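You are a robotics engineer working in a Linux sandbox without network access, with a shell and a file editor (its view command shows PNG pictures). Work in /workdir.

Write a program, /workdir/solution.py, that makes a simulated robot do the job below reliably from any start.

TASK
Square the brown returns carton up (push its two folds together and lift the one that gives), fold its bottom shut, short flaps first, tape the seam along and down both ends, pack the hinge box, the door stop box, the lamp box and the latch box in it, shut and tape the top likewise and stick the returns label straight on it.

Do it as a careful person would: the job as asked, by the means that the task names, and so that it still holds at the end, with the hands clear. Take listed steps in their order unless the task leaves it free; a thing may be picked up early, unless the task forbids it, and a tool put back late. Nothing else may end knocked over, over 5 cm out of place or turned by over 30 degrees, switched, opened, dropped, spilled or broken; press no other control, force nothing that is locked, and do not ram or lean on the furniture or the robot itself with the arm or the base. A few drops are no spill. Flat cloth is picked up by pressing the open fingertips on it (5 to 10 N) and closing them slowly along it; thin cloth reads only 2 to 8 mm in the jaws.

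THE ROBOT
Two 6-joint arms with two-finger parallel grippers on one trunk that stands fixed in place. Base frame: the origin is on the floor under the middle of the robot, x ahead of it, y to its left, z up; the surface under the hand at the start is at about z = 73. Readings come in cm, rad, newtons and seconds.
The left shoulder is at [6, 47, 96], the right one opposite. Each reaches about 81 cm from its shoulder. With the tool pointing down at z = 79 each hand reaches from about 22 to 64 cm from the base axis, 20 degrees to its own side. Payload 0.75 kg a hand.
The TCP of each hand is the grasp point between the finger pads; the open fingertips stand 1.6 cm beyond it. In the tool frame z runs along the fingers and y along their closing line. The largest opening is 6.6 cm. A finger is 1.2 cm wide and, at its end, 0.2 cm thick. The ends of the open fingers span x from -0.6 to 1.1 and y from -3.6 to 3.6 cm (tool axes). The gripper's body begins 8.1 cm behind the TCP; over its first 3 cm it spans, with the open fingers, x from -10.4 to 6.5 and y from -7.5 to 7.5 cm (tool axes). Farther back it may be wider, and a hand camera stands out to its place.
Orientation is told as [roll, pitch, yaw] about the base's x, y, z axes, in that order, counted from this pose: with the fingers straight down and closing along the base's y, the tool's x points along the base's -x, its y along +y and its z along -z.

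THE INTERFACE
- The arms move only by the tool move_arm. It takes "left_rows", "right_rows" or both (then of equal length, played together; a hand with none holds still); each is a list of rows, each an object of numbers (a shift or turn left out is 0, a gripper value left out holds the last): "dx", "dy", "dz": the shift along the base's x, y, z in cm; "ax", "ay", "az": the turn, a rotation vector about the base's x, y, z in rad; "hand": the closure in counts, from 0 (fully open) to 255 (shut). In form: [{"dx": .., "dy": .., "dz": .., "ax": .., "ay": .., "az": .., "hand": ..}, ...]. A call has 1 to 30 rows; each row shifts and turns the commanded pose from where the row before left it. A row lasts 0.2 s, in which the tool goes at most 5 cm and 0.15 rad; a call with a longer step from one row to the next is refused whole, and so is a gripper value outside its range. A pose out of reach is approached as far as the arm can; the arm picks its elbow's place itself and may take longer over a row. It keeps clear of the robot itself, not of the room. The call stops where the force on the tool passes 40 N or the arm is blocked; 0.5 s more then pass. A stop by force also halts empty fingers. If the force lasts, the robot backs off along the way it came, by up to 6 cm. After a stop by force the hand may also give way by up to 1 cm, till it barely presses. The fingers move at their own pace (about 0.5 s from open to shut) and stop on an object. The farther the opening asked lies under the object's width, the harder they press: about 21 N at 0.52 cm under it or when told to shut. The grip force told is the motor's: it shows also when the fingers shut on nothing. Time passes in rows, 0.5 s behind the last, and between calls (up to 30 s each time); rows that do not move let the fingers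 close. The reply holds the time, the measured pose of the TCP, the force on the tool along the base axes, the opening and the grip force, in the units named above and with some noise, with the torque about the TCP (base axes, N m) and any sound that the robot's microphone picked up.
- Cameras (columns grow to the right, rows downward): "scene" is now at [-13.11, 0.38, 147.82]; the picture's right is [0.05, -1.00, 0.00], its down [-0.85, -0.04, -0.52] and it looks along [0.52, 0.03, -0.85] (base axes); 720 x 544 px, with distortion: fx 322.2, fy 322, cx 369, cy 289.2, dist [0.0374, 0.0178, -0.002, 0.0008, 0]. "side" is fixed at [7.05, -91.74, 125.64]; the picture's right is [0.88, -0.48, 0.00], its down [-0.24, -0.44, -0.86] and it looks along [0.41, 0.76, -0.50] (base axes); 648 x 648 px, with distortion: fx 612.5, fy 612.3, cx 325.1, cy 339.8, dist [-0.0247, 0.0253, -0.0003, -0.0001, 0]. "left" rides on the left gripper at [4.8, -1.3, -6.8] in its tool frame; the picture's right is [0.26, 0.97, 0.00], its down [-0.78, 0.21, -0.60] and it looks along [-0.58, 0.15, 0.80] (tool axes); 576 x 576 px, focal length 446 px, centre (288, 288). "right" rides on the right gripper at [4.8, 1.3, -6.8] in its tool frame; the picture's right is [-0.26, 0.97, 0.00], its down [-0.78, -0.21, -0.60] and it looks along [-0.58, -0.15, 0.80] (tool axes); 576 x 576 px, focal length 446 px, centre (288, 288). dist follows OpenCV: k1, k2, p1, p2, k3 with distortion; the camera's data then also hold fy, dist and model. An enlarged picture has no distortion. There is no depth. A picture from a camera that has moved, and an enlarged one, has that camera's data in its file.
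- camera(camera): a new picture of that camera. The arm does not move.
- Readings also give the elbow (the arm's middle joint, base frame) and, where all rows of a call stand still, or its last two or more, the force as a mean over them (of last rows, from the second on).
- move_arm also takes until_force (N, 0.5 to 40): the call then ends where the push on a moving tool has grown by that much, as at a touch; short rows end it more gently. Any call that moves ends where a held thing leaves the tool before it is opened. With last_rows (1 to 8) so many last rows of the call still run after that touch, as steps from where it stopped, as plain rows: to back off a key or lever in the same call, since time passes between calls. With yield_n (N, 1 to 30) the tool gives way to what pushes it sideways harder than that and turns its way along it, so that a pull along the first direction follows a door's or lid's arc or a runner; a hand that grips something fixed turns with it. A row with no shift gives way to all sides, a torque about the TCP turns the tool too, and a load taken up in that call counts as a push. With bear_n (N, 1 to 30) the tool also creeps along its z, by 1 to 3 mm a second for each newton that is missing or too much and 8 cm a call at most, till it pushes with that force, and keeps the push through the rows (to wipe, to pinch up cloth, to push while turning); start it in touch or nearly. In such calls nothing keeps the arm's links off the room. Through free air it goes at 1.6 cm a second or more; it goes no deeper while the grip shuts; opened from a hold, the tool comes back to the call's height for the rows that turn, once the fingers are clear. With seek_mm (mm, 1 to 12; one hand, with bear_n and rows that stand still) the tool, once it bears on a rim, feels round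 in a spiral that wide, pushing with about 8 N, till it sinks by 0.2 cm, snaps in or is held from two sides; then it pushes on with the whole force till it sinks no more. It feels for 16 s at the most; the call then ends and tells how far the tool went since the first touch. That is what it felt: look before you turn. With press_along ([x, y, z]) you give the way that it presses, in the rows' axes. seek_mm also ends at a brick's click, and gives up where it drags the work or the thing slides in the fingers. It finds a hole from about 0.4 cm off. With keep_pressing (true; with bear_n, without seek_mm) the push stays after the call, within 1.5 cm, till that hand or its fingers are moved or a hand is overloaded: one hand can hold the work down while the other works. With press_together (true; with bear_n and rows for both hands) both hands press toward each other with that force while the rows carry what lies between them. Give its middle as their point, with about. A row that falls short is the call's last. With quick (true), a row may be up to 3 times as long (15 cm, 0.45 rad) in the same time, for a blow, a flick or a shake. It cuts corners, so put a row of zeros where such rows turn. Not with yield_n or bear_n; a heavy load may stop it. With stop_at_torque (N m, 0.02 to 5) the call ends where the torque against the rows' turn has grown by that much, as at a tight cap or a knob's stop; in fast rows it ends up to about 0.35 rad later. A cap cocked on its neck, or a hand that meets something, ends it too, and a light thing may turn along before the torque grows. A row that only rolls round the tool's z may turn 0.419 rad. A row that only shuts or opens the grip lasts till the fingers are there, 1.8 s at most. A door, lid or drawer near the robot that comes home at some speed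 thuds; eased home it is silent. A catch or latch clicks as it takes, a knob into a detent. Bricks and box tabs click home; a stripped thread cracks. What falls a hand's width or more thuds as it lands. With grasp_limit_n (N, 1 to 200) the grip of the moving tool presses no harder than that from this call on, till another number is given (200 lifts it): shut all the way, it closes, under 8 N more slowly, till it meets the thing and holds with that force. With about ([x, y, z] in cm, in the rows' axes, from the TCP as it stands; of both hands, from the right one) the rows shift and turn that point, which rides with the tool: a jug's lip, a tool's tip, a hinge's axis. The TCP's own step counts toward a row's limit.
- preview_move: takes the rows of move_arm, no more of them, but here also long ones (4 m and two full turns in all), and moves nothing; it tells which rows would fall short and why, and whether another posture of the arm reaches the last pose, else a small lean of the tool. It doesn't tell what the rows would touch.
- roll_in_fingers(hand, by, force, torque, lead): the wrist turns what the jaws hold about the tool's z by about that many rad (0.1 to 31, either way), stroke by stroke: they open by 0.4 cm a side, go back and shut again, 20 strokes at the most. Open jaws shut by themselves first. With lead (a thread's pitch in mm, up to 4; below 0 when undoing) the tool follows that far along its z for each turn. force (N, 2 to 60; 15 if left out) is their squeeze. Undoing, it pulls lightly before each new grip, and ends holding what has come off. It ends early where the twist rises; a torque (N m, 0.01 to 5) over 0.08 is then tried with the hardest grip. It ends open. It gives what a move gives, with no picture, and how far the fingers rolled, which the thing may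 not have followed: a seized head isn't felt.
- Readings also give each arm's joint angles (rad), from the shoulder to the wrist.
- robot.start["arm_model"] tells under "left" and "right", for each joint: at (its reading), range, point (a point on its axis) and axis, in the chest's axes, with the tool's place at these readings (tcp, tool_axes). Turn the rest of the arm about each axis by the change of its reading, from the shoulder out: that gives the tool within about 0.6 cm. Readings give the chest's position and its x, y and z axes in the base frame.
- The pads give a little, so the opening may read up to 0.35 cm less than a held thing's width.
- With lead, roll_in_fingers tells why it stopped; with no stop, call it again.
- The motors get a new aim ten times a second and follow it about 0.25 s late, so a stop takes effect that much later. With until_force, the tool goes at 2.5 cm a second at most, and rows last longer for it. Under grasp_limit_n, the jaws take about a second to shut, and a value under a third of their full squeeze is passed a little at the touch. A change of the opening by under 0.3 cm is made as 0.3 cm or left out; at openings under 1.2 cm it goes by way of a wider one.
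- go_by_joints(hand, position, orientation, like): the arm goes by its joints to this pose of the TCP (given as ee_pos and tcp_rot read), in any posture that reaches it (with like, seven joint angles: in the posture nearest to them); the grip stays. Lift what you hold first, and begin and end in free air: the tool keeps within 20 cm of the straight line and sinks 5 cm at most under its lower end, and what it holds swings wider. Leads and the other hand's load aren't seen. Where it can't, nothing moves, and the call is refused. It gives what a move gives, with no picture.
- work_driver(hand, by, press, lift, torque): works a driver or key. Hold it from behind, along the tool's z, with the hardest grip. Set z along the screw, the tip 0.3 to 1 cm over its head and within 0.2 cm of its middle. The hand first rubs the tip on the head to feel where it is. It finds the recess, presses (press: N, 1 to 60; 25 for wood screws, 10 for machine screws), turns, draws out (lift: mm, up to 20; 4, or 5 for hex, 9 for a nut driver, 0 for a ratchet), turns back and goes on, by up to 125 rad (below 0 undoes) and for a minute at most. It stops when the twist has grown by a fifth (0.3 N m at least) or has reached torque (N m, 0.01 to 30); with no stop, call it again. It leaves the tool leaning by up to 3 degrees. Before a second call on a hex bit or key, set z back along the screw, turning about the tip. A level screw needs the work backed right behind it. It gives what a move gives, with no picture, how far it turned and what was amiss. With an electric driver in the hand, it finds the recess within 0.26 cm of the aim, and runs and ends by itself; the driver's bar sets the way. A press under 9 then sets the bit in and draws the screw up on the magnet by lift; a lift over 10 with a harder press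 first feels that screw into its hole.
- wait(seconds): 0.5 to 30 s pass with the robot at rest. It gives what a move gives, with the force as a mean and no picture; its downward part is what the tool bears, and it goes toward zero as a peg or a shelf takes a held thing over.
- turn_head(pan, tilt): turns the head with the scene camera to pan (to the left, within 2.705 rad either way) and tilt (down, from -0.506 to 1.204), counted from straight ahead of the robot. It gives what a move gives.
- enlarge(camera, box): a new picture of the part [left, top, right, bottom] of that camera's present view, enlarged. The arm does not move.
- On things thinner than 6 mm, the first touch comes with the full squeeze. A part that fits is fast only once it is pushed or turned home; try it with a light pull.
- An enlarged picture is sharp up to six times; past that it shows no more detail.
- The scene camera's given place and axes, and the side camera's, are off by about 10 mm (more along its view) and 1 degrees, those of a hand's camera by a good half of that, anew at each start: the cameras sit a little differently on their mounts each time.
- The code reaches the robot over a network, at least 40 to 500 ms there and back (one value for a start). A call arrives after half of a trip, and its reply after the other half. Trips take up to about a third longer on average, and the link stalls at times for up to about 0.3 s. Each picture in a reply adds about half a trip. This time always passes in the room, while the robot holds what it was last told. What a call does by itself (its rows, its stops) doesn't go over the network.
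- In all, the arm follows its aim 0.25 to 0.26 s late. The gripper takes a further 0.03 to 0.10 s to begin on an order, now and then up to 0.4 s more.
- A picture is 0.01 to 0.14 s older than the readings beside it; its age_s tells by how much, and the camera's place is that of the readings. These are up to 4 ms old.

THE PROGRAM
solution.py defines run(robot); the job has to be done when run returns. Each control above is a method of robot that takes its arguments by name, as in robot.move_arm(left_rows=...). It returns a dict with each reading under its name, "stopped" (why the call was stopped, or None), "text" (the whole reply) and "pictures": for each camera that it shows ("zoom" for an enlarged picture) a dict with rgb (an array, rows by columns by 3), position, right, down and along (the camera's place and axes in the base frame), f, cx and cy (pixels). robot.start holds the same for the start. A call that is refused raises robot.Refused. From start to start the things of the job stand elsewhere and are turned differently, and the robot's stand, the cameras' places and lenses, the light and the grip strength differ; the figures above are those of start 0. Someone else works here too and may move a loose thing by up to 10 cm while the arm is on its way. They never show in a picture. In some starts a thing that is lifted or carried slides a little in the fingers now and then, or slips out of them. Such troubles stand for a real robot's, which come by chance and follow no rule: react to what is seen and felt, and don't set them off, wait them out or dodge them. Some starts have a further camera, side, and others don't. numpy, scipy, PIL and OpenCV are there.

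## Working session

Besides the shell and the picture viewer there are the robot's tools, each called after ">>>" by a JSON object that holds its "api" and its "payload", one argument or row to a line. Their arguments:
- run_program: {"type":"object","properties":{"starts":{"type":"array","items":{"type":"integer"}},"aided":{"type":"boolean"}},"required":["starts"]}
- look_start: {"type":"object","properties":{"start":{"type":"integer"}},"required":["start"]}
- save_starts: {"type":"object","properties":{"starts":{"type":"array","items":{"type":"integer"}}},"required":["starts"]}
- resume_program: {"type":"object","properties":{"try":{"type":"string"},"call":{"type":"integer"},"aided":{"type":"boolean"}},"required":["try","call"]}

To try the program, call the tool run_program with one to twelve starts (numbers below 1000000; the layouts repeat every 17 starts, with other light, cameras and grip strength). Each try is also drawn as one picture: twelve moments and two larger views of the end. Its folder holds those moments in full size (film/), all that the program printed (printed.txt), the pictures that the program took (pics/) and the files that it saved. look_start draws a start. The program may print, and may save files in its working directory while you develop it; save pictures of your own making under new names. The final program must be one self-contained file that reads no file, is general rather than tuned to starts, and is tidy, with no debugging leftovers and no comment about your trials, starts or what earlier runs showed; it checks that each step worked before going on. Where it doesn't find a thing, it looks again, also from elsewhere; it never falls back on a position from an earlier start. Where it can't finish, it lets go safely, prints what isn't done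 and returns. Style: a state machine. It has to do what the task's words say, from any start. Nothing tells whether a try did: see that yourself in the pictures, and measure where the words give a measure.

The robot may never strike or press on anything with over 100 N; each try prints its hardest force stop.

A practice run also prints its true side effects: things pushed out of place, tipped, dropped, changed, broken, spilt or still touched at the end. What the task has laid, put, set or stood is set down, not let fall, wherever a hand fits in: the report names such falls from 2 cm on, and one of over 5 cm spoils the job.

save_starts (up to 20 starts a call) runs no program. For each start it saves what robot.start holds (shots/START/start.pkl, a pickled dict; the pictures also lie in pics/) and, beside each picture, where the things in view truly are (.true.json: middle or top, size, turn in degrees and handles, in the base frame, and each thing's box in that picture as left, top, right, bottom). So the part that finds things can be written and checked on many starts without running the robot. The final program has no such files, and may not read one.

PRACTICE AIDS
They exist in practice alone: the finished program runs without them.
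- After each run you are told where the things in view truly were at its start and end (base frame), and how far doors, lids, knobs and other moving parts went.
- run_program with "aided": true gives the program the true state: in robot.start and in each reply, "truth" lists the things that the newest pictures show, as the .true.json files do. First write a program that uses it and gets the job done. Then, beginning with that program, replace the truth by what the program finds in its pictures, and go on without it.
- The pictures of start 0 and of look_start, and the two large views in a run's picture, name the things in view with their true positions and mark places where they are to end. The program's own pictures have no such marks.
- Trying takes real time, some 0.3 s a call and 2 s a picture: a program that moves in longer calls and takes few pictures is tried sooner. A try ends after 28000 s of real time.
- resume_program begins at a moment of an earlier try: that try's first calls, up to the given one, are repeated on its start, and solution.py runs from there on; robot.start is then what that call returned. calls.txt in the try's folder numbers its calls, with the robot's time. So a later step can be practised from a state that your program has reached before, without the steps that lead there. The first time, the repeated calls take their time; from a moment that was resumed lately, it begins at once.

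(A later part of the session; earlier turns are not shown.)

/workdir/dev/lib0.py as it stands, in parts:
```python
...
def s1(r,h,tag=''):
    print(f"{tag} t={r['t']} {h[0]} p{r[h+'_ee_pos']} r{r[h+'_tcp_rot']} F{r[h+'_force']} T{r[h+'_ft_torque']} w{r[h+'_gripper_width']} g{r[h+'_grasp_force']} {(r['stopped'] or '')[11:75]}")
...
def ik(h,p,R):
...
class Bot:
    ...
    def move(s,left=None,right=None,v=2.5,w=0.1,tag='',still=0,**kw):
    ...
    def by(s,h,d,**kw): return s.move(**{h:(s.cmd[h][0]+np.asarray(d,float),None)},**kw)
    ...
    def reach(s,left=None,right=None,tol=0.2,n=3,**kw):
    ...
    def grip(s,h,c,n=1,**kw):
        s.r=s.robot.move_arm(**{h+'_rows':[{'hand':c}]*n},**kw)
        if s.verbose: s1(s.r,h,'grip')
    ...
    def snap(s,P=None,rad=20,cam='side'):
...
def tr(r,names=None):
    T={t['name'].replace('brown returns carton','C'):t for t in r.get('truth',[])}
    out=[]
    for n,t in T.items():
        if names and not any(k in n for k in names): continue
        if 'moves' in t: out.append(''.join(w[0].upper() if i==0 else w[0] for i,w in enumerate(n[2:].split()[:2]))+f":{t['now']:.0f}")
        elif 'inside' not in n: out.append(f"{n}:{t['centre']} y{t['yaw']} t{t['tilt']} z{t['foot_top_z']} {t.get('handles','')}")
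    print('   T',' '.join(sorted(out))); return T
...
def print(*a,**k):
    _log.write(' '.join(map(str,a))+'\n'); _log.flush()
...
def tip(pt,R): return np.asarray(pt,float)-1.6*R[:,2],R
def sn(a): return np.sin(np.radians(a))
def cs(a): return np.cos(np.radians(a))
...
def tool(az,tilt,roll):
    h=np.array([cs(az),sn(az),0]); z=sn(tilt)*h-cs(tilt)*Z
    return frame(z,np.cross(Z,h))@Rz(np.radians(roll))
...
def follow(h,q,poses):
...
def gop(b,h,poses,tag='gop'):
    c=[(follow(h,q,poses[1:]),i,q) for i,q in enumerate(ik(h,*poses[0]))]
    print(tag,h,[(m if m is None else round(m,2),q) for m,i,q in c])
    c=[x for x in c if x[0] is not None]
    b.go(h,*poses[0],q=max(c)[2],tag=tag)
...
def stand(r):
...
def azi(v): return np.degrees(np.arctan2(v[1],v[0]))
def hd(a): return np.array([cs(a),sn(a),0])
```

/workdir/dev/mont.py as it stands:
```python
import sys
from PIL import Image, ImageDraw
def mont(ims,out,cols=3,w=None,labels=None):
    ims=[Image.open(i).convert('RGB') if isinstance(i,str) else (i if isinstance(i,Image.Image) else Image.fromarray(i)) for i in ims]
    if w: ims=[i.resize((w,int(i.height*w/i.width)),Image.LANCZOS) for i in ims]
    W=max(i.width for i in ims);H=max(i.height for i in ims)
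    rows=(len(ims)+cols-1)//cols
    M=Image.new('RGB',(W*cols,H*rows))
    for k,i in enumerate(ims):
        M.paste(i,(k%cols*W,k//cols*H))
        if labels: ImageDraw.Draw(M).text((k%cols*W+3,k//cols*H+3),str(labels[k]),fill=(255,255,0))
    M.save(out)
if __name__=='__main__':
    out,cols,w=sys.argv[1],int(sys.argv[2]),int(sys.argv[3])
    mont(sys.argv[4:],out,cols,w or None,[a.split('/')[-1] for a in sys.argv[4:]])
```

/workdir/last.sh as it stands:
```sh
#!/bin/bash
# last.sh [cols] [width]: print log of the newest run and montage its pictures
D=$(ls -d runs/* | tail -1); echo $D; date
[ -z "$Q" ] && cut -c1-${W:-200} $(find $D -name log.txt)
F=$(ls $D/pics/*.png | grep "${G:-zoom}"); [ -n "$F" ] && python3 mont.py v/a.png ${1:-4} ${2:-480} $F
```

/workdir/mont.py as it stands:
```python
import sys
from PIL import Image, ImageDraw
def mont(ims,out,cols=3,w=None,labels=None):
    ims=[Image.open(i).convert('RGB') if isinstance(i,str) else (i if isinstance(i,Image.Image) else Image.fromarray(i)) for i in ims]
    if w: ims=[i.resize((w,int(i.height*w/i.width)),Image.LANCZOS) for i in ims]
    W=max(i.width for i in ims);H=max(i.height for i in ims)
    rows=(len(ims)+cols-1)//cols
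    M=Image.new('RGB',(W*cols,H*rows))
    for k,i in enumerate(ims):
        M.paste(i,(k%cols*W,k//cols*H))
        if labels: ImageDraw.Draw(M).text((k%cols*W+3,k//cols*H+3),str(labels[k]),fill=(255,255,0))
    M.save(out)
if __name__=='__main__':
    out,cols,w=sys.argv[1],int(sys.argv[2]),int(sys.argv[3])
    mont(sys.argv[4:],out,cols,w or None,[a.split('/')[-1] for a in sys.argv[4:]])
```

>>> {"api": "resume_program", "payload": {
  "try": "028_start14",
  "call": 81,
  "aided": true
}}

```text
start 14: the program ran to its end; ended at 116 s after 21 calls; force stops 1, the hardest at 40 N; side effects: returns carton left bottom is still touched; returns carton right bottom is still touched; returns carton front bottom is still touched; picture: runs/029_start14/film.png
truly, at the start (base frame, cm): brown returns carton middle [42.0, -11.8, 73.2], turned -90.0 degrees; hinge box middle [32.9, 24.1, 74.9], turned -95.0 degrees; brown returns carton inside top [37.5, -11.8, 81.8], turned -90.0 degrees; door stop box middle [31.9, 13.9, 75.4], turned -95.0 degrees; lamp box middle [40.7, 23.3, 76.3], turned -95.0 degrees; latch box middle [39.9, 13.1, 75.1], turned -95.0 degrees; returns label middle [51.9, 15.7, 80.5], turned -90.0 degrees; brown returns carton left bottom flap middle [33.0, -8.3, 73.9], turned to 0.0 degrees (shut 90.0, open 0.0); brown returns carton front bottom flap middle [32.6, -11.8, 73.2], turned to 0.0 degrees (shut 90.0, open 0.0); brown returns carton left wall middle [42.0, -8.3, 73.9], turned to 2.0 degrees (shut 90.0, open 0.0); brown returns carton back bottom flap middle [32.6, -28.8, 74.2], turned to 0.0 degrees (shut 90.0, open 0.0); brown returns carton back wall middle [42.0, -28.8, 74.2], turned to 178.0 degrees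 (shut 90.0, open 0.0); brown returns carton left top flap middle [51.0, -8.3, 73.9], turned to 0.0 degrees (shut 90.0, open 0.0); brown returns carton front top flap middle [51.4, -11.8, 73.2], turned to 0.0 degrees (shut 90.0, open 0.0); brown returns carton right bottom flap middle [33.0, -32.3, 73.5], turned to -0.0 degrees (shut 90.0, open 0.0); spares tray middle [36.4, 18.5, 73.6], turned -95.0 degrees
truly, at the end (base frame, cm): brown returns carton middle [32.5, -26.6, 86.6], turned -51.0 degrees; hinge box middle [32.9, 24.1, 74.9], turned -95.0 degrees; brown returns carton inside top [39.2, -21.1, 91.1], turned -51.0 degrees; door stop box middle [31.9, 13.9, 75.4], turned -95.0 degrees; lamp box middle [40.7, 23.3, 76.3], turned -95.0 degrees; latch box middle [39.9, 13.1, 75.1], turned -95.0 degrees; returns label middle [51.9, 15.7, 80.5], turned -90.0 degrees; brown returns carton left bottom flap middle [34.3, -17.1, 92.9], turned to 68.4 degrees (shut 90.0, open 0.0); brown returns carton right bottom flap middle [46.5, -29.2, 93.9], turned to 52.5 degrees (shut 90.0, open 0.0); brown returns carton right wall middle [48.0, -32.3, 86.6], turned to 75.9 degrees (shut 90.0, open 0.0); brown returns carton front bottom flap middle [30.7, -28.1, 95.3], turned to -32.5 degrees (shut 90.0, open 0.0); brown returns carton left wall middle [32.6, -13.4, 86.6], turned to 75.9 degrees (shut 90.0, open 0.0); brown returns carton back bottom flap middle [49.0, -18.4, 95.8], turned to -15.7 degrees (shut 90.0, open 0.0); brown returns carton back wall middle [48.1, -19.1, 86.6], turned to 104.1 degrees (shut 90.0, open 0.0); brown returns carton right top flap middle [48.0, -32.3, 77.6], turned to 0.3 degrees (shut 90.0, open 0.0); brown returns carton left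 top flap middle [32.6, -13.3, 77.6], turned to -1.3 degrees (shut 90.0, open 0.0)
truly, parts that move: brown returns carton left bottom flap turns from 90 (shut) to 0 (open) degrees: 0 at the start, 0 to 68.4 on the way, 68.4 at the end; brown returns carton front bottom flap turns from 90 (shut) to 0 (open) degrees: 0 at the start, -32.6 to 0.4 on the way, -32.5 at the end; brown returns carton left wall turns from 90 (shut) to 0 (open) degrees: 2 at the start, 2 to 128.2 on the way, 75.9 at the end; brown returns carton back bottom flap turns from 90 (shut) to 0 (open) degrees: 0 at the start, -15.7 to 2 on the way, -15.7 at the end; brown returns carton back wall turns from 90 (shut) to 0 (open) degrees: 178 at the start, 51.8 to 178 on the way, 104.1 at the end; brown returns carton left top flap turns from 90 (shut) to 0 (open) degrees: 0 at the start, -1.3 to 0 on the way, -1.3 at the end; brown returns carton front top flap turns from 90 (shut) to 0 (open) degrees: 0 at the start, 0 to 0.2 on the way, 0.2 at the end; brown returns carton right bottom flap turns from 90 (shut) to 0 (open) degrees: -0 at the start, -0 to 52.5 on the way, 52.5 at the end
```

```bash
cd /workdir && W=170 ./last.sh 4 400
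```

```text
runs/029_start14
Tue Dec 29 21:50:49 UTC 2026
[ 25.37 -17.33   0.  ] [ 34.94 -39.34   0.  ] [ 50.41 -32.29   0.  ] [ 40.84 -10.28   0.  ] 91.0 -66.5014343240479
 t=99.5 r p[41.46, -53.54, 108.09] r[-0.541, -0.023, 2.283] F[1.2, -0.5, 2.1] T[-0.02, 0.04, -0.1] w6.59 g0.0 
gop right [(np.float64(0.28), array([-0.29,  0.52,  1.17,  0.62,  1.95, -2.19]))]
gop t=101.0 r p[47.84, -48.48, 100.61] r[0.019, -0.792, 1.962] F[-9.4, 3.1, -1.3] T[-0.03, -0.08, 0.0] w6.59 g0.1 
 t=102.3 l p[30.65, -7.87, 98.72] r[-0.009, -1.013, -1.15] F[-2.5, 7.3, -0.4] T[-0.08, -0.08, -0.06] w6.59 g0.1 
 t=102.3 r p[45.08, -41.32, 97.58] r[0.042, -0.792, 1.955] F[8.8, -1.5, -1.1] T[-0.04, -0.01, 0.08] w6.59 g0.2 
(array([ 25.37, -17.33,   0.  ]), array([ 34.94, -39.34,   0.  ]), array([ 50.41, -32.29,   0.  ]), array([ 40.84, -10.28,   0.  ]), 91.0, array([ 0.4 , -0.92,  0.  ]), a
 t=104.8 l p[32.29, -11.75, 98.57] r[-0.005, -1.012, -1.157] F[-3.6, 8.5, -0.8] T[-0.12, 0.03, 0.0] w6.59 g0.1 
 t=104.8 r p[43.27, -37.65, 97.46] r[0.038, -0.79, 1.957] F[8.4, -0.8, -0.4] T[0.0, 0.02, 0.11] w6.59 g0.0 
   T Bb:-5 Bw:89 C:[30.0, -28.4, 86.6] y-66.0 t90 z[81.6, 91.7]  Fb:0 Lb:0 Lt:-1 Lw:91 Rb:0 Rt:1 Rw:91
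 t=106.5 l p[32.84, -13.27, 98.36] r[0.006, -1.009, -1.167] F[-4.4, 11.3, -0.4] T[-0.1, -0.11, -0.13] w6.59 g0.0 
 t=106.5 r p[42.86, -36.76, 97.39] r[0.037, -0.782, 1.946] F[8.2, -4.3, 0.2] T[-0.05, 0.01, 0.23] w6.59 g0.0 
   T Bb:-5 Bw:91 C:[29.9, -28.2, 86.6] y-66.0 t90 z[81.6, 91.7]  Fb:0 Lb:10 Lt:-1 Lw:89 Rb:8 Rt:1 Rw:89
 t=108.2 l p[33.45, -14.71, 98.06] r[-0.004, -1.012, -1.161] F[-6.3, 12.4, 0.0] T[-0.12, -0.04, -0.11] w6.59 g0.2 
 t=108.2 r p[42.37, -35.64, 97.14] r[0.032, -0.777, 1.942] F[9.3, -5.2, 0.5] T[-0.06, 0.02, 0.22] w6.59 g0.1 
   T Bb:-5 Bw:96 C:[30.4, -27.4, 86.6] y-62.0 t90 z[81.6, 91.7]  Fb:-0 Lb:26 Lt:-1 Lw:84 Rb:15 Rt:1 Rw:84
 t=110.0 l p[33.82, -16.34, 97.05] r[-0.007, -1.012, -1.162] F[-8.6, 16.4, 3.5] T[-0.07, 0.05, -0.07] w6.59 g0.0 
 t=110.0 r p[42.24, -34.83, 96.09] r[0.021, -0.771, 1.918] F[11.1, -8.6, 1.5] T[0.0, 0.04, -0.03] w6.58 g0.1 
   T Bb:-5 Bw:104 C:[31.8, -26.6, 86.6] y-53.0 t90 z[81.6, 91.7]  Fb:-10 Lb:42 Lt:-1 Lw:76 Rb:17 Rt:1 Rw:76
 t=111.9 l p[34.28, -17.58, 95.8] r[-0.007, -1.019, -1.164] F[-10.4, 20.1, 6.7] T[0.09, 0.18, -0.19] w6.59 g0.0 
 t=111.9 r p[41.81, -33.72, 94.89] r[0.003, -0.773, 1.921] F[8.2, -10.7, 9.3] T[0.0, 0.01, -0.07] w6.52 g0.1 
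   T Bb:-10 Bw:104 C:[31.7, -26.7, 86.6] y-52.0 t90 z[81.6, 91.7]  Fb:-19 Lb:57 Lt:-1 Lw:76 Rb:41 Rt:1 Rw:76
 t=113.8 l p[34.67, -18.29, 95.0] r[-0.001, -1.044, -1.166] F[-9.2, 21.6, 10.8] T[0.11, 0.22, -0.34] w6.59 g0.1 
 t=113.8 r p[42.18, -33.24, 94.41] r[-0.056, -0.778, 1.958] F[3.3, -11.8, 21.0] T[0.08, -0.41, -0.14] w6.52 g0.1 
   T Bb:-14 Bw:105 C:[32.1, -26.8, 86.6] y-51.0 t90 z[81.6, 91.7]  Fb:-28 Lb:65 Lt:-1 Lw:75 Rb:49 Rt:1 Rw:75
 t=115.5 l p[35.14, -18.48, 94.73] r[-0.024, -1.084, -1.136] F[-1.3, -0.3, 2.2] T[0.07, 0.02, -0.01] w6.59 g0.1 row 6 (right hand): the force on the tool passed its limit
 t=115.5 r p[42.55, -32.95, 94.21] r[-0.11, -0.791, 1.998] F[-0.2, -3.0, 3.5] T[-0.13, 0.12, 0.23] w6.58 g0.1 row 6 (right hand): the force on the tool passed its limit a
    ! ['stops so far: 1, the hardest at 40 N']
   T Bb:-16 Bw:104 C:[32.5, -26.6, 86.6] y-51.0 t90 z[81.6, 91.7]  Fb:-32 Lb:68 Lt:-1 Lw:76 Rb:52 Rt:0 Rw:76
```

View /workdir/v/a.png

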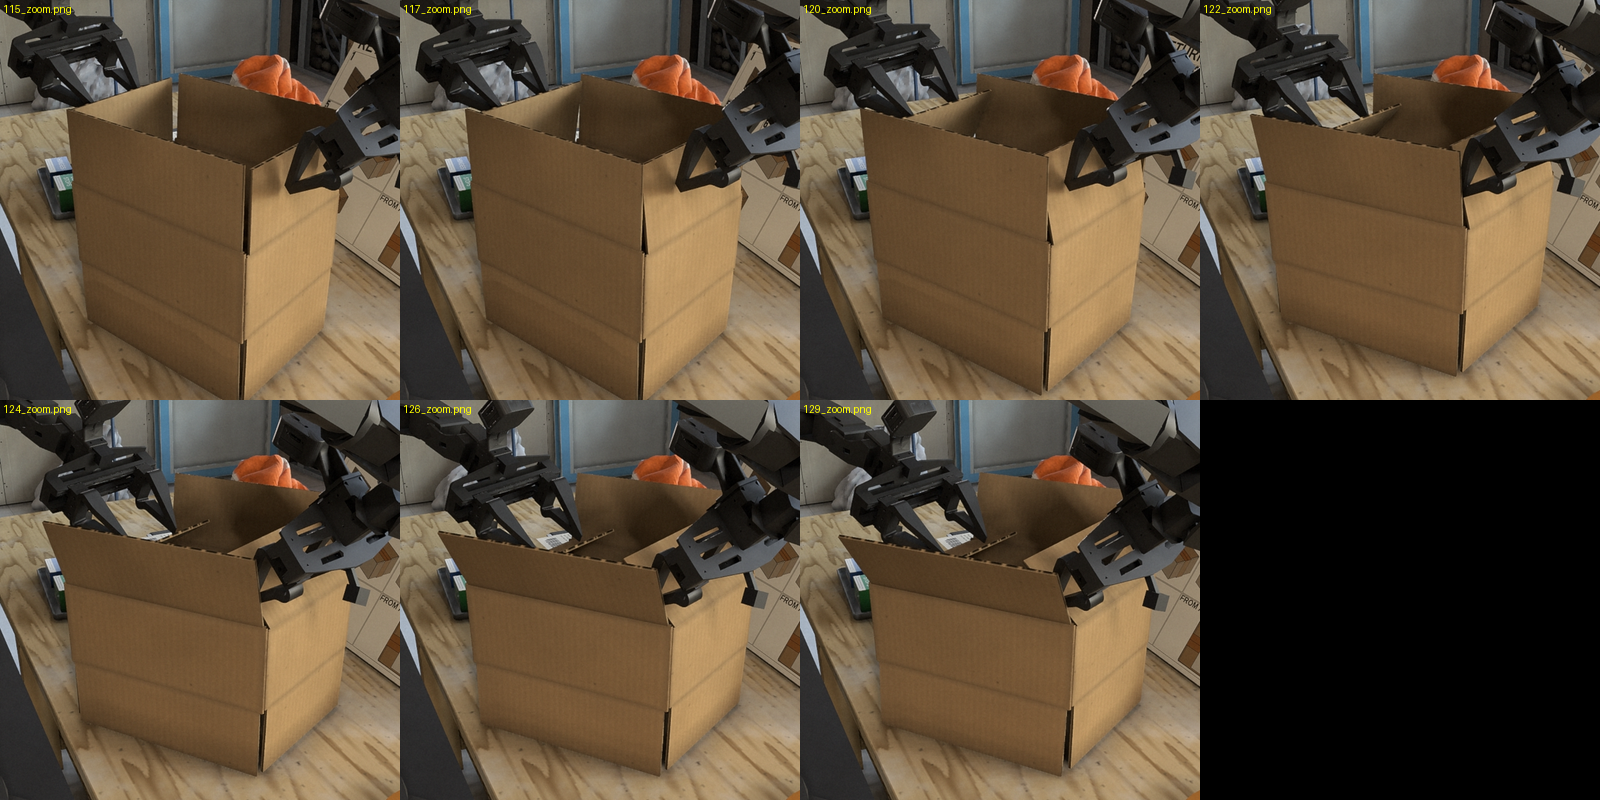

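```bash
cd /workdir && sed -n 81,88p runs/029_start14/calls.txt; cat > dev/e1.py <<'E'
def run(robot):
    b=Bot(robot); b.snap()
    L,A,R_,B,th,e,m=stand(robot.camera(camera='scene'))
    Cc=(L+R_)/2
    def arc(s,a,r=6.8,back=0): return tip(Cc-s*12*e+91.25*Z+r*(sn(a)*s*e+cs(a)*Z)+(.5+back)*(-cs(a)*s*e+sn(a)*Z)+s*e*(2.2 if s<0 else 1.2)*min(1,a/15,(130-a)/70),tool(azi(s*e),58 if s>0 else 45,0))
    b.by('right',[0,-8,-3])
    gop(b,'right',[arc(-1,0,9,12),arc(-1,0),arc(-1,45),arc(-1,90)])
    b.move(left=arc(1,0,6.3,4),right=arc(-1,0,6.3,4))
    b.reach(left=arc(1,0),right=arc(-1,0))
    for aa in((10,25,40,55,70),(80,90),(100,110),(120,125)):
        s=b.move(left=[arc(1,a) for a in aa],right=[arc(-1,a) for a in aa],v=4); tr(b.snap(Cc+90*Z,22),['C'])
        if s: return
    b.move(left=arc(1,0,9,2),right=arc(-1,0,9,2),v=1); tr(b.snap(Cc+90*Z,22),['C'])
E
cat dev/lib0.py dev/e1.py > solution.py
```

```text
81 97.9 s go_by_joints
82 98.0 s camera
83 98.1 s camera
84 99.5 s move_arm
85 101.0 s go_by_joints
86 102.3 s move_arm
87 102.4 s camera
88 104.8 s move_arm
```

>>> {"api": "resume_program", "payload": {
  "try": "028_start14",
  "call": 81,
  "aided": true
}}

```text
start 14: the program ran to its end; ended at 114 s after 20 calls; force stops 0; side effects: none; picture: runs/030_start14/film.png
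truly, at the start (base frame, cm): brown returns carton middle [42.0, -11.8, 73.2], turned -90.0 degrees; hinge box middle [32.9, 24.1, 74.9], turned -95.0 degrees; brown returns carton inside top [37.5, -11.8, 81.8], turned -90.0 degrees; door stop box middle [31.9, 13.9, 75.4], turned -95.0 degrees; lamp box middle [40.7, 23.3, 76.3], turned -95.0 degrees; latch box middle [39.9, 13.1, 75.1], turned -95.0 degrees; returns label middle [51.9, 15.7, 80.5], turned -90.0 degrees; brown returns carton left bottom flap middle [33.0, -8.3, 73.9], turned to 0.0 degrees (shut 90.0, open 0.0); brown returns carton front bottom flap middle [32.6, -11.8, 73.2], turned to 0.0 degrees (shut 90.0, open 0.0); brown returns carton left wall middle [42.0, -8.3, 73.9], turned to 2.0 degrees (shut 90.0, open 0.0); brown returns carton back bottom flap middle [32.6, -28.8, 74.2], turned to 0.0 degrees (shut 90.0, open 0.0); brown returns carton back wall middle [42.0, -28.8, 74.2], turned to 178.0 degrees (shut 90.0, open 0.0); brown returns carton left top flap middle [51.0, -8.3, 73.9], turned to 0.0 degrees (shut 90.0, open 0.0); brown returns carton front top flap middle [51.4, -11.8, 73.2], turned to 0.0 degrees (shut 90.0, open 0.0); brown returns carton right bottom flap middle [33.0, -32.3, 73.5], turned to -0.0 degrees (shut 90.0, open 0.0); spares tray middle [36.4, 18.5, 73.6], turned -95.0 degrees
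truly, at the end (base frame, cm): brown returns carton middle [30.6, -27.8, 86.6], turned -65.0 degrees; hinge box middle [32.9, 24.1, 74.9], turned -95.0 degrees; brown returns carton inside top [38.5, -24.1, 91.1], turned -65.0 degrees; door stop box middle [31.9, 13.9, 75.4], turned -95.0 degrees; lamp box middle [40.7, 23.3, 76.3], turned -95.0 degrees; latch box middle [39.9, 13.1, 75.1], turned -95.0 degrees; returns label middle [51.9, 15.7, 80.5], turned -90.0 degrees; brown returns carton right bottom flap middle [42.4, -31.9, 93.2], turned to 64.3 degrees (shut 90.0, open 0.0); brown returns carton left bottom flap middle [34.9, -16.7, 93.8], turned to 54.5 degrees (shut 90.0, open 0.0); brown returns carton right wall middle [43.8, -35.5, 86.6], turned to 87.0 degrees (shut 90.0, open 0.0); brown returns carton left wall middle [33.6, -13.4, 86.6], turned to 87.0 degrees (shut 90.0, open 0.0); brown returns carton front bottom flap middle [30.5, -27.8, 96.0], turned to -1.5 degrees (shut 90.0, open 0.0); brown returns carton back bottom flap middle [47.3, -20.9, 96.0], turned to -9.0 degrees (shut 90.0, open 0.0); brown returns carton back wall middle [46.7, -21.2, 86.6], turned to 93.0 degrees (shut 90.0, open 0.0); brown returns carton right top flap middle [43.8, -35.5, 77.7], turned to 1.2 degrees (shut 90.0, open 0.0); brown returns carton left top flap middle [33.5, -13.4, 77.7], turned to -1.3 degrees (shut 90.0, open 0.0)
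truly, parts that move: brown returns carton left bottom flap turns from 90 (shut) to 0 (open) degrees: 0 at the start, 0 to 101.9 on the way, 54.5 at the end; brown returns carton front bottom flap turns from 90 (shut) to 0 (open) degrees: 0 at the start, -4.3 to 0.4 on the way, -1.5 at the end; brown returns carton left wall turns from 90 (shut) to 0 (open) degrees: 2 at the start, 2 to 91 on the way, 87 at the end; brown returns carton back bottom flap turns from 90 (shut) to 0 (open) degrees: 0 at the start, -9 to 0 on the way, -9 at the end; brown returns carton back wall turns from 90 (shut) to 0 (open) degrees: 178 at the start, 89 to 178 on the way, 93 at the end; brown returns carton left top flap turns from 90 (shut) to 0 (open) degrees: 0 at the start, -1.3 to 0 on the way, -1.3 at the end; brown returns carton front top flap turns from 90 (shut) to 0 (open) degrees: 0 at the start, 0 to 0 on the way, 0 at the end; brown returns carton right bottom flap turns from 90 (shut) to 0 (open) degrees: -0 at the start, -0 to 117.5 on the way, 64.3 at the end
```

```bash
cd /workdir && W=170 ./last.sh 3 420
```

```text
runs/030_start14
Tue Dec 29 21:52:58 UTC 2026
 t=99.5 r p[41.46, -53.54, 108.09] r[-0.541, -0.023, 2.283] F[1.2, -0.5, 2.1] T[-0.02, 0.04, -0.1] w6.59 g0.0 
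gop right [(np.float64(0.28), array([-0.29,  0.52,  1.17,  0.62,  1.95, -2.19]))]
gop t=101.0 r p[47.84, -48.48, 100.61] r[0.019, -0.792, 1.962] F[-9.4, 3.1, -1.3] T[-0.03, -0.08, 0.0] w6.59 g0.1 
 t=102.3 l p[30.65, -7.87, 98.72] r[-0.009, -1.013, -1.15] F[-2.5, 7.3, -0.4] T[-0.08, -0.08, -0.06] w6.59 g0.1 
 t=102.3 r p[45.08, -41.32, 97.58] r[0.042, -0.792, 1.955] F[8.8, -1.5, -1.1] T[-0.04, -0.01, 0.08] w6.59 g0.2 
 reach2 [-0.1  -0.21 -0.08] t=105.6 l p[32.27, -12.31, 98.82] r[-0.019, -1.011, -1.141] F[-2.1, 2.1, -0.5] T[-0.03, 0.04, 0.03] w6.59 g0.0 
 reach2 [-0.02 -0.03  0.16] t=105.6 r p[43.31, -37.34, 99.34] r[0.054, -0.794, 1.944] F[-0.9, 0.2, -3.6] T[-0.09, -0.12, 0.04] w6.59 g0.0 
 t=107.1 l p[35.2, -18.78, 95.65] r[-0.016, -1.016, -1.147] F[-6.4, 14.6, 3.7] T[0.15, 0.02, 0.14] w6.59 g0.1 
 t=107.1 r p[40.41, -30.38, 95.04] r[0.016, -0.775, 1.942] F[4.7, -4.1, 4.8] T[-0.07, -0.01, -0.09] w6.59 g0.0 
   T Bb:-7 Bw:94 C:[30.0, -27.7, 86.6] y-61.0 t90 z[81.6, 91.7]  Fb:-4 Lb:65 Lt:-1 Lw:86 Rb:71 Rt:1 Rw:86
 t=108.3 l p[35.63, -19.2, 94.01] r[-0.019, -1.038, -1.142] F[0.2, -1.9, 6.2] T[0.04, 0.12, -0.01] w6.59 g0.1 
 t=108.3 r p[40.16, -29.94, 93.11] r[0.0, -0.784, 1.965] F[2.1, -2.7, 6.1] T[0.0, 0.1, 0.0] w6.59 g0.1 
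   T Bb:-9 Bw:92 C:[30.3, -27.6, 86.6] y-62.0 t90 z[81.6, 91.7]  Fb:-3 Lb:77 Lt:-1 Lw:88 Rb:90 Rt:1 Rw:88
 t=109.3 l p[35.48, -18.85, 91.86] r[-0.021, -1.042, -1.14] F[0.4, -2.3, 3.8] T[0.0, 0.13, 0.05] w6.59 g0.1 
 t=109.3 r p[40.16, -29.88, 90.6] r[0.005, -0.785, 1.988] F[0.9, 1.8, 5.2] T[0.07, 0.02, 0.05] w6.59 g0.0 
   T Bb:-9 Bw:92 C:[30.3, -27.7, 86.6] y-62.0 t90 z[81.6, 91.7]  Fb:-2 Lb:93 Lt:-1 Lw:88 Rb:112 Rt:1 Rw:88
 t=110.3 l p[35.47, -18.33, 90.75] r[-0.061, -1.061, -1.091] F[8.0, -14.9, 7.6] T[0.25, 0.65, 0.36] w6.58 g0.0 
 t=110.3 r p[40.41, -30.16, 89.87] r[-0.031, -0.796, 2.033] F[-10.1, 3.6, 17.1] T[-0.6, -1.02, -0.06] w6.52 g0.1 
   T Bb:-9 Bw:92 C:[30.4, -27.6, 86.6] y-62.0 t90 z[81.6, 91.7]  Fb:-2 Lb:102 Lt:-1 Lw:88 Rb:118 Rt:1 Rw:88
 t=114.2 l p[31.75, -10.47, 100.57] r[-0.004, -1.007, -1.159] F[5.6, -8.3, -0.8] T[-0.1, -0.05, -0.05] w6.59 g0.1 
 t=114.2 r p[43.85, -39.11, 99.97] r[0.051, -0.799, 1.951] F[-2.2, 0.1, -3.6] T[0.08, -0.12, -0.02] w6.59 g0.1 
   T Bb:-9 Bw:93 C:[30.6, -27.8, 86.6] y-65.0 t90 z[81.6, 91.7]  Fb:-2 Lb:54 Lt:-1 Lw:87 Rb:64 Rt:1 Rw:87
```

View /workdir/v/a.png

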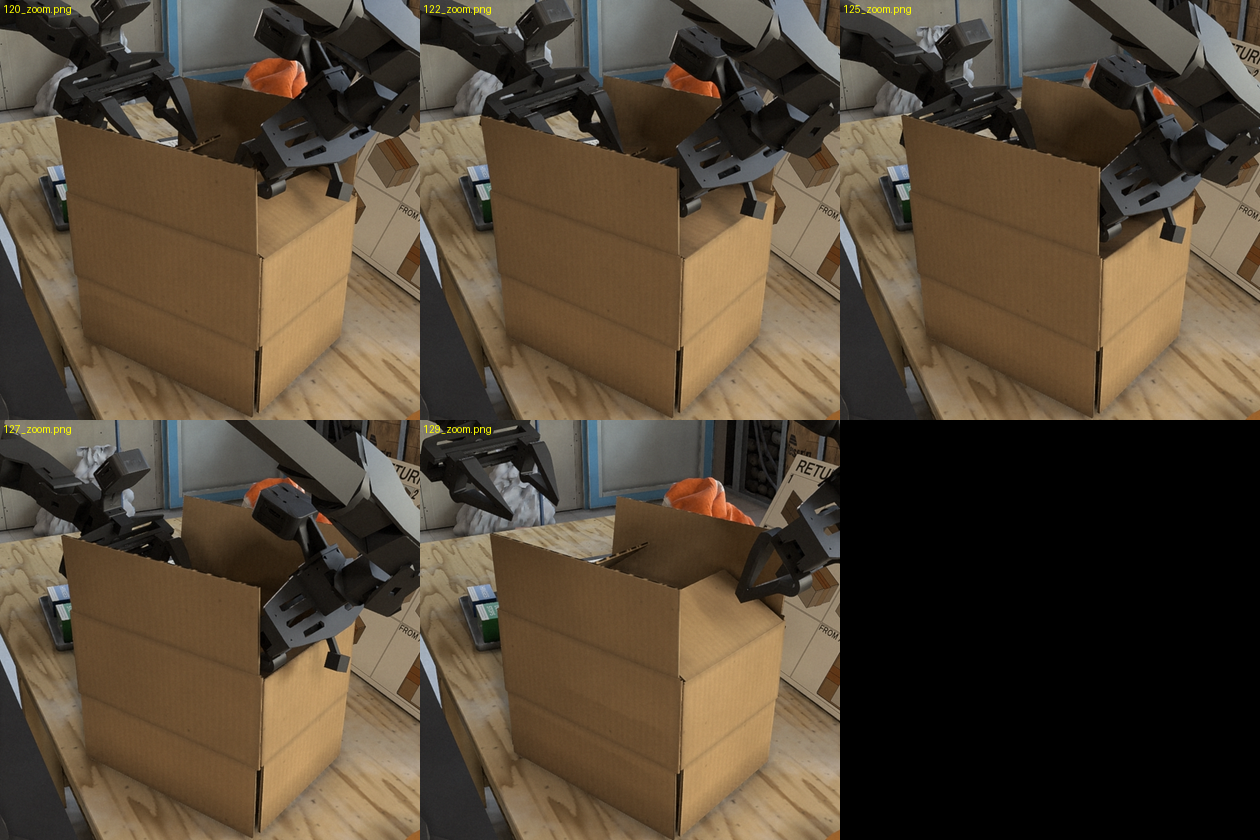

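```bash
cd /workdir
tail -2 runs/030_start14/calls.txt; cat > dev/e1.py <<'E'
def run(robot):
    b=Bot(robot); b.snap()
    L,A,R_,B,th,e,m=stand(robot.camera(camera='scene'))
    Cc=(L+R_)/2
    def pin(s,x,z,t=28): return tip(Cc-s*(11.83-x)*e+(91.25+z)*Z,tool(azi(s*e),t if s>0 else t-6,90 if s>0 else -90))
    for h,s in(('left',1),('right',-1)):
        b.by(h,-s*5*e+2*Z)
        gop(b,h,[pin(s,-5,9),pin(s,1,5),pin(s,1,-2.8)])
    b.reach(left=pin(1,1.3,5),right=pin(-1,1.3,5)); tr(b.snap(Cc+90*Z,22),['C'])
    b.by('left',[0,0,0]); o={h:b.cmd[h][0]-pin(s,1.3,5)[0] for h,s in(('left',1),('right',-1))}
    P=lambda h,s,x,z:(pin(s,x,z)[0]+o[h],None)
    b.move(left=P('left',1,1.3,-2.8),right=P('right',-1,1.3,-2.8),v=1.5); tr(b.snap(Cc+90*Z,22),['C'])
    for c,x in((100,.6),(180,0.2)):
        b.move(left=P('left',1,x,-2.8),right=P('right',-1,x,-2.8))
        b.r=robot.move_arm(left_rows=[{'hand':c}],right_rows=[{'hand':c}]); s1(b.r,'left'); s1(b.r,'right'); tr(b.snap(Cc+90*Z,22),['C'])
    b.r=robot.move_arm(left_rows=[{'hand':0}],right_rows=[{'hand':0}])
    b.move(left=P('left',1,0,10),right=P('right',-1,0,10)); tr(b.snap(Cc+90*Z,22),['C'])
E
cat dev/lib0.py dev/e1.py > solution.py
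```

```text
100 114.2 s move_arm
101 114.2 s enlarge
```

>>> {"api": "resume_program", "payload": {
  "try": "030_start14",
  "call": 100,
  "aided": true
}}

```text
start 14: the program crashed; ended at 116 s after 3 calls; force stops 0; side effects: none; picture: runs/031_start14/film.png
truly, at the start (base frame, cm): brown returns carton middle [42.0, -11.8, 73.2], turned -90.0 degrees; hinge box middle [32.9, 24.1, 74.9], turned -95.0 degrees; brown returns carton inside top [37.5, -11.8, 81.8], turned -90.0 degrees; door stop box middle [31.9, 13.9, 75.4], turned -95.0 degrees; lamp box middle [40.7, 23.3, 76.3], turned -95.0 degrees; latch box middle [39.9, 13.1, 75.1], turned -95.0 degrees; returns label middle [51.9, 15.7, 80.5], turned -90.0 degrees; brown returns carton left bottom flap middle [33.0, -8.3, 73.9], turned to 0.0 degrees (shut 90.0, open 0.0); brown returns carton front bottom flap middle [32.6, -11.8, 73.2], turned to 0.0 degrees (shut 90.0, open 0.0); brown returns carton left wall middle [42.0, -8.3, 73.9], turned to 2.0 degrees (shut 90.0, open 0.0); brown returns carton back bottom flap middle [32.6, -28.8, 74.2], turned to 0.0 degrees (shut 90.0, open 0.0); brown returns carton back wall middle [42.0, -28.8, 74.2], turned to 178.0 degrees (shut 90.0, open 0.0); brown returns carton left top flap middle [51.0, -8.3, 73.9], turned to 0.0 degrees (shut 90.0, open 0.0); brown returns carton front top flap middle [51.4, -11.8, 73.2], turned to 0.0 degrees (shut 90.0, open 0.0); brown returns carton right bottom flap middle [33.0, -32.3, 73.5], turned to -0.0 degrees (shut 90.0, open 0.0); spares tray middle [36.4, 18.5, 73.6], turned -95.0 degrees
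truly, at the end (base frame, cm): brown returns carton middle [30.6, -27.8, 86.6], turned -65.0 degrees; hinge box middle [32.9, 24.1, 74.9], turned -95.0 degrees; brown returns carton inside top [38.5, -24.1, 91.1], turned -65.0 degrees; door stop box middle [31.9, 13.9, 75.4], turned -95.0 degrees; lamp box middle [40.7, 23.3, 76.3], turned -95.0 degrees; latch box middle [39.9, 13.1, 75.1], turned -95.0 degrees; returns label middle [51.9, 15.7, 80.5], turned -90.0 degrees; brown returns carton right bottom flap middle [42.4, -31.9, 93.2], turned to 64.3 degrees (shut 90.0, open 0.0); brown returns carton right wall middle [43.8, -35.5, 86.6], turned to 87.0 degrees (shut 90.0, open 0.0); brown returns carton left bottom flap middle [34.9, -16.7, 93.8], turned to 54.5 degrees (shut 90.0, open 0.0); brown returns carton front bottom flap middle [30.5, -27.8, 96.0], turned to -1.5 degrees (shut 90.0, open 0.0); brown returns carton back bottom flap middle [47.3, -20.9, 96.0], turned to -9.0 degrees (shut 90.0, open 0.0); brown returns carton left wall middle [33.6, -13.4, 86.6], turned to 87.0 degrees (shut 90.0, open 0.0); brown returns carton back wall middle [46.7, -21.2, 86.6], turned to 93.0 degrees (shut 90.0, open 0.0); brown returns carton right top flap middle [43.8, -35.5, 77.7], turned to 1.2 degrees (shut 90.0, open 0.0); brown returns carton left top flap middle [33.5, -13.4, 77.7], turned to -1.3 degrees (shut 90.0, open 0.0)
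truly, parts that move: brown returns carton left bottom flap turns from 90 (shut) to 0 (open) degrees: 0 at the start, 0 to 101.9 on the way, 54.5 at the end; brown returns carton front bottom flap turns from 90 (shut) to 0 (open) degrees: 0 at the start, -4.3 to 0.4 on the way, -1.5 at the end; brown returns carton left wall turns from 90 (shut) to 0 (open) degrees: 2 at the start, 2 to 91 on the way, 87 at the end; brown returns carton back bottom flap turns from 90 (shut) to 0 (open) degrees: 0 at the start, -9 to 0 on the way, -9 at the end; brown returns carton back wall turns from 90 (shut) to 0 (open) degrees: 178 at the start, 89 to 178 on the way, 93 at the end; brown returns carton left top flap turns from 90 (shut) to 0 (open) degrees: 0 at the start, -1.3 to 0 on the way, -1.3 at the end; brown returns carton front top flap turns from 90 (shut) to 0 (open) degrees: 0 at the start, 0 to 0 on the way, 0 at the end; brown returns carton right bottom flap turns from 90 (shut) to 0 (open) degrees: -0 at the start, -0 to 117.5 on the way, 64.3 at the end
Traceback (most recent call last):
  File "solution.py", line 207, in run
    gop(b,h,[pin(s,-5,9),pin(s,1,5),pin(s,1,-2.8)])
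    ~~~^^^^^^^^^^^^^^^^^^^^^^^^^^^^^^^^^^^^^^^^^^^^
  File "solution.py", line 185, in gop
    b.go(h,*poses[0],q=max(c)[2],tag=tag)
                       ~~~^^^
ValueError: max() iterable argument is empty
```

```bash
cd /workdir && W=170 ./last.sh 3 420
```

```text
runs/031_start14
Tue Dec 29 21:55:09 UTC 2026
 t=115.5 l p[29.64, -5.84, 103.07] r[-0.004, -1.009, -1.159] F[5.2, -7.5, -0.5] T[0.06, 0.0, -0.05] w6.59 g0.0 
gop left [(None, array([ 1.15,  0.59,  0.92, -0.  ,  1.14, -1.56]))]
```

View /workdir/v/a.png

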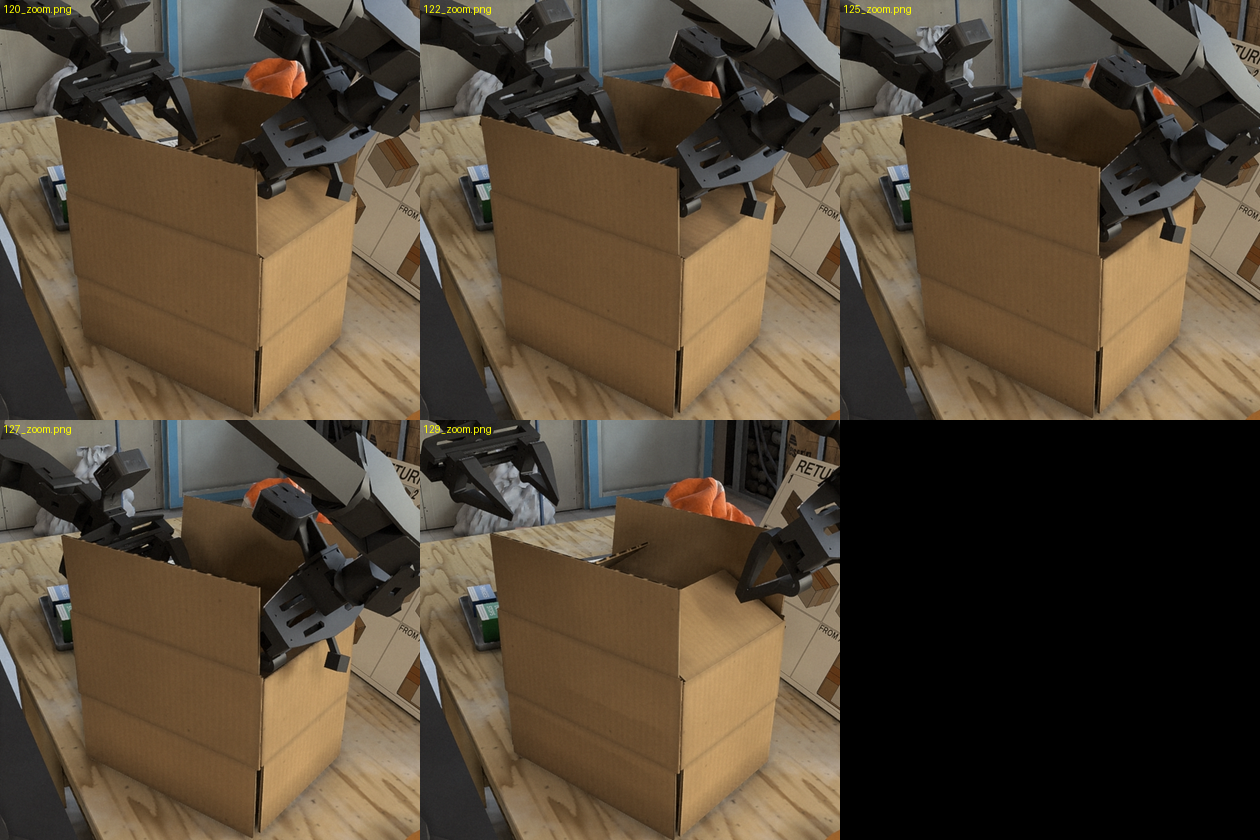

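```bash
cd /workdir && sed -i 's|^F=$(ls|python3 -c "import cv2,numpy;cv2.imwrite(\\"v/a.png\\",numpy.zeros((8,8,3),numpy.uint8))"\nF=$(ls|' last.sh && cat > dev/p3.py <<'E'
from geo import *
e=hd(-65); Cc=np.array([38.7,-24.4,0])
def pin(s,x,z,t,ro): return tip(Cc-s*(11.83-x)*e+(91.25+z)*Z,tool(azi(s*e),t,ro))
for s in(1,-1):
  for t in(10,20):
    for ro in(90,-90):
        P=[pin(s,0,11,t,ro),pin(s,1,5,t,ro),pin(s,1,-2.8,t,ro)]
        print(s,t,ro,[(follow('right',q,P[1:]),q) for q in ik('right',*P[0])])
E
python3 dev/p3.py
```

```text
1 10 90 [(np.float64(0.4161378603635626), array([ 0.95,  0.32,  1.22, -0.15,  1.69, -2.64])), (np.float64(0.06074950080493924), array([ 0.95,  0.32,  1.22,  2.99, -1.69,  0.51]))]
1 10 -90 [(np.float64(0.5459121445047057), array([ 0.95,  0.32,  1.22, -0.15,  1.69,  0.51])), (np.float64(0.06074950080493924), array([ 0.95,  0.32,  1.22,  2.99, -1.69, -2.64]))]
1 20 90 [(np.float64(0.43655994752627025), array([ 1.02,  0.39,  1.14, -0.3 ,  1.8 , -2.6 ])), (np.float64(0.07655994752627038), array([ 1.02,  0.39,  1.14,  2.84, -1.8 ,  0.54]))]
1 20 -90 [(np.float64(0.43655994752627025), array([ 1.02,  0.39,  1.14, -0.3 ,  1.8 ,  0.54])), (np.float64(0.07655994752627038), array([ 1.02,  0.39,  1.14,  2.84, -1.8 , -2.6 ]))]
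-1 10 90 [(np.float64(0.6638356833285348), array([ 0.21,  0.14,  1.47,  0.17,  1.57, -0.23])), (np.float64(0.07890552685865959), array([ 0.21,  0.14,  1.47, -2.97, -1.57,  2.91]))]
-1 10 -90 [(np.float64(0.13825756334269634), array([0.21, 0.14, 1.47, 0.17, 1.57, 2.91])), (np.float64(0.07890552685865959), array([ 0.21,  0.14,  1.47, -2.97, -1.57, -0.23]))]
-1 20 90 [(np.float64(0.6141150691920805), array([ 0.13,  0.18,  1.46,  0.33,  1.61, -0.31])), (np.float64(0.23035546748577884), array([ 0.13,  0.18,  1.46, -2.81, -1.61,  2.83]))]
-1 20 -90 [(np.float64(0.2303554674857784), array([0.13, 0.18, 1.46, 0.33, 1.61, 2.83])), (np.float64(0.24068522056182662), array([ 0.13,  0.18,  1.46, -2.81, -1.61, -0.31]))]
```

```bash
cd /workdir && cat > dev/e1.py <<'E'
def run(robot):
    b=Bot(robot); b.snap()
    b.by('left',[-4,10,2]); b.by('right',[0,-3,6])
    for s in(-1,1):
        L,A,R_,B,th,e,m=stand(robot.camera(camera='scene')); Cc=(L+R_)/2
        def pin(x,z,t=15): return tip(Cc-s*(11.83-x)*e+(91.25+z)*Z,tool(azi(s*e),t,-s*90))
        if s<0: gop(b,'right',[pin(-2,12),pin(1,5),pin(1,-2.8)])
        else: b.move(right=pin(1.3,12))
        b.reach(right=pin(1.3,5)); o=b.cmd['right'][0]-pin(1.3,5)[0]
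        P=lambda x,z:(pin(x,z)[0]+o,None)
        b.move(right=P(1.3,-2.2),v=1.5); tr(b.snap(Cc+90*Z,22),['C'])
        b.move(right=P(0.3,-2.2))
        b.grip('right',190); tr(b.snap(Cc+90*Z,22),['C'])
        b.grip('right',0)
        b.move(right=P(0.3,12)); tr(b.snap(Cc+90*Z,22),['C'])
E
cat dev/lib0.py dev/e1.py > solution.py
```

```text
(no output)
```

>>> {"api": "resume_program", "payload": {
  "try": "030_start14",
  "call": 100,
  "aided": true
}}

```text
start 14: the program ran to its end; ended at 143 s after 32 calls; force stops 0; side effects: none; picture: runs/032_start14/film.png
truly, at the start (base frame, cm): brown returns carton middle [42.0, -11.8, 73.2], turned -90.0 degrees; hinge box middle [32.9, 24.1, 74.9], turned -95.0 degrees; brown returns carton inside top [37.5, -11.8, 81.8], turned -90.0 degrees; door stop box middle [31.9, 13.9, 75.4], turned -95.0 degrees; lamp box middle [40.7, 23.3, 76.3], turned -95.0 degrees; latch box middle [39.9, 13.1, 75.1], turned -95.0 degrees; returns label middle [51.9, 15.7, 80.5], turned -90.0 degrees; brown returns carton left bottom flap middle [33.0, -8.3, 73.9], turned to 0.0 degrees (shut 90.0, open 0.0); brown returns carton front bottom flap middle [32.6, -11.8, 73.2], turned to 0.0 degrees (shut 90.0, open 0.0); brown returns carton left wall middle [42.0, -8.3, 73.9], turned to 2.0 degrees (shut 90.0, open 0.0); brown returns carton back bottom flap middle [32.6, -28.8, 74.2], turned to 0.0 degrees (shut 90.0, open 0.0); brown returns carton back wall middle [42.0, -28.8, 74.2], turned to 178.0 degrees (shut 90.0, open 0.0); brown returns carton left top flap middle [51.0, -8.3, 73.9], turned to 0.0 degrees (shut 90.0, open 0.0); brown returns carton front top flap middle [51.4, -11.8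, 73.2], turned to 0.0 degrees (shut 90.0, open 0.0); brown returns carton right bottom flap middle [33.0, -32.3, 73.5], turned to -0.0 degrees (shut 90.0, open 0.0); spares tray middle [36.4, 18.5, 73.6], turned -95.0 degrees
truly, at the end (base frame, cm): brown returns carton middle [30.5, -27.9, 86.6], turned -64.0 degrees; hinge box middle [32.9, 24.1, 74.9], turned -95.0 degrees; brown returns carton inside top [38.3, -24.0, 91.1], turned -64.0 degrees; door stop box middle [31.9, 13.9, 75.4], turned -95.0 degrees; lamp box middle [40.7, 23.3, 76.3], turned -95.0 degrees; latch box middle [39.9, 13.1, 75.1], turned -95.0 degrees; returns label middle [51.9, 15.7, 80.5], turned -90.0 degrees; brown returns carton left bottom flap middle [34.8, -17.3, 90.8], turned to 97.2 degrees (shut 90.0, open 0.0); brown returns carton front bottom flap middle [30.4, -27.9, 96.0], turned to -1.4 degrees (shut 90.0, open 0.0); brown returns carton left wall middle [33.0, -13.4, 86.6], turned to 87.7 degrees (shut 90.0, open 0.0); brown returns carton back bottom flap middle [46.9, -20.4, 96.0], turned to -8.5 degrees (shut 90.0, open 0.0); brown returns carton back wall middle [46.3, -20.7, 86.6], turned to 92.3 degrees (shut 90.0, open 0.0); brown returns carton right bottom flap middle [42.1, -31.4, 92.4], turned to 75.0 degrees (shut 90.0, open 0.0); brown returns carton left top flap middle [33.0, -13.3, 77.7], turned to -1.1 degrees (shut 90.0, open 0.0); brown returns carton right wall middle [43.9, -35.2, 86.6], turned to 87.7 degrees (shut 90.0, open 0.0); brown returns carton front top flap middle [30.5, -27.9, 77.3], turned to 0.7 degrees (shut 90.0, open 0.0)
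truly, parts that move: brown returns carton left bottom flap turns from 90 (shut) to 0 (open) degrees: 0 at the start, 0 to 145.8 on the way, 97.2 at the end; brown returns carton front bottom flap turns from 90 (shut) to 0 (open) degrees: 0 at the start, -1.5 to 0 on the way, -1.4 at the end; brown returns carton left wall turns from 90 (shut) to 0 (open) degrees: 2 at the start, 2 to 87.7 on the way, 87.7 at the end; brown returns carton back bottom flap turns from 90 (shut) to 0 (open) degrees: 0 at the start, -9 to 0 on the way, -8.5 at the end; brown returns carton back wall turns from 90 (shut) to 0 (open) degrees: 178 at the start, 92.2 to 178 on the way, 92.3 at the end; brown returns carton left top flap turns from 90 (shut) to 0 (open) degrees: 0 at the start, -1.3 to 0 on the way, -1.1 at the end; brown returns carton front top flap turns from 90 (shut) to 0 (open) degrees: 0 at the start, 0 to 1 on the way, 0.7 at the end; brown returns carton right bottom flap turns from 90 (shut) to 0 (open) degrees: -0 at the start, -0 to 141.9 on the way, 75 at the end
```

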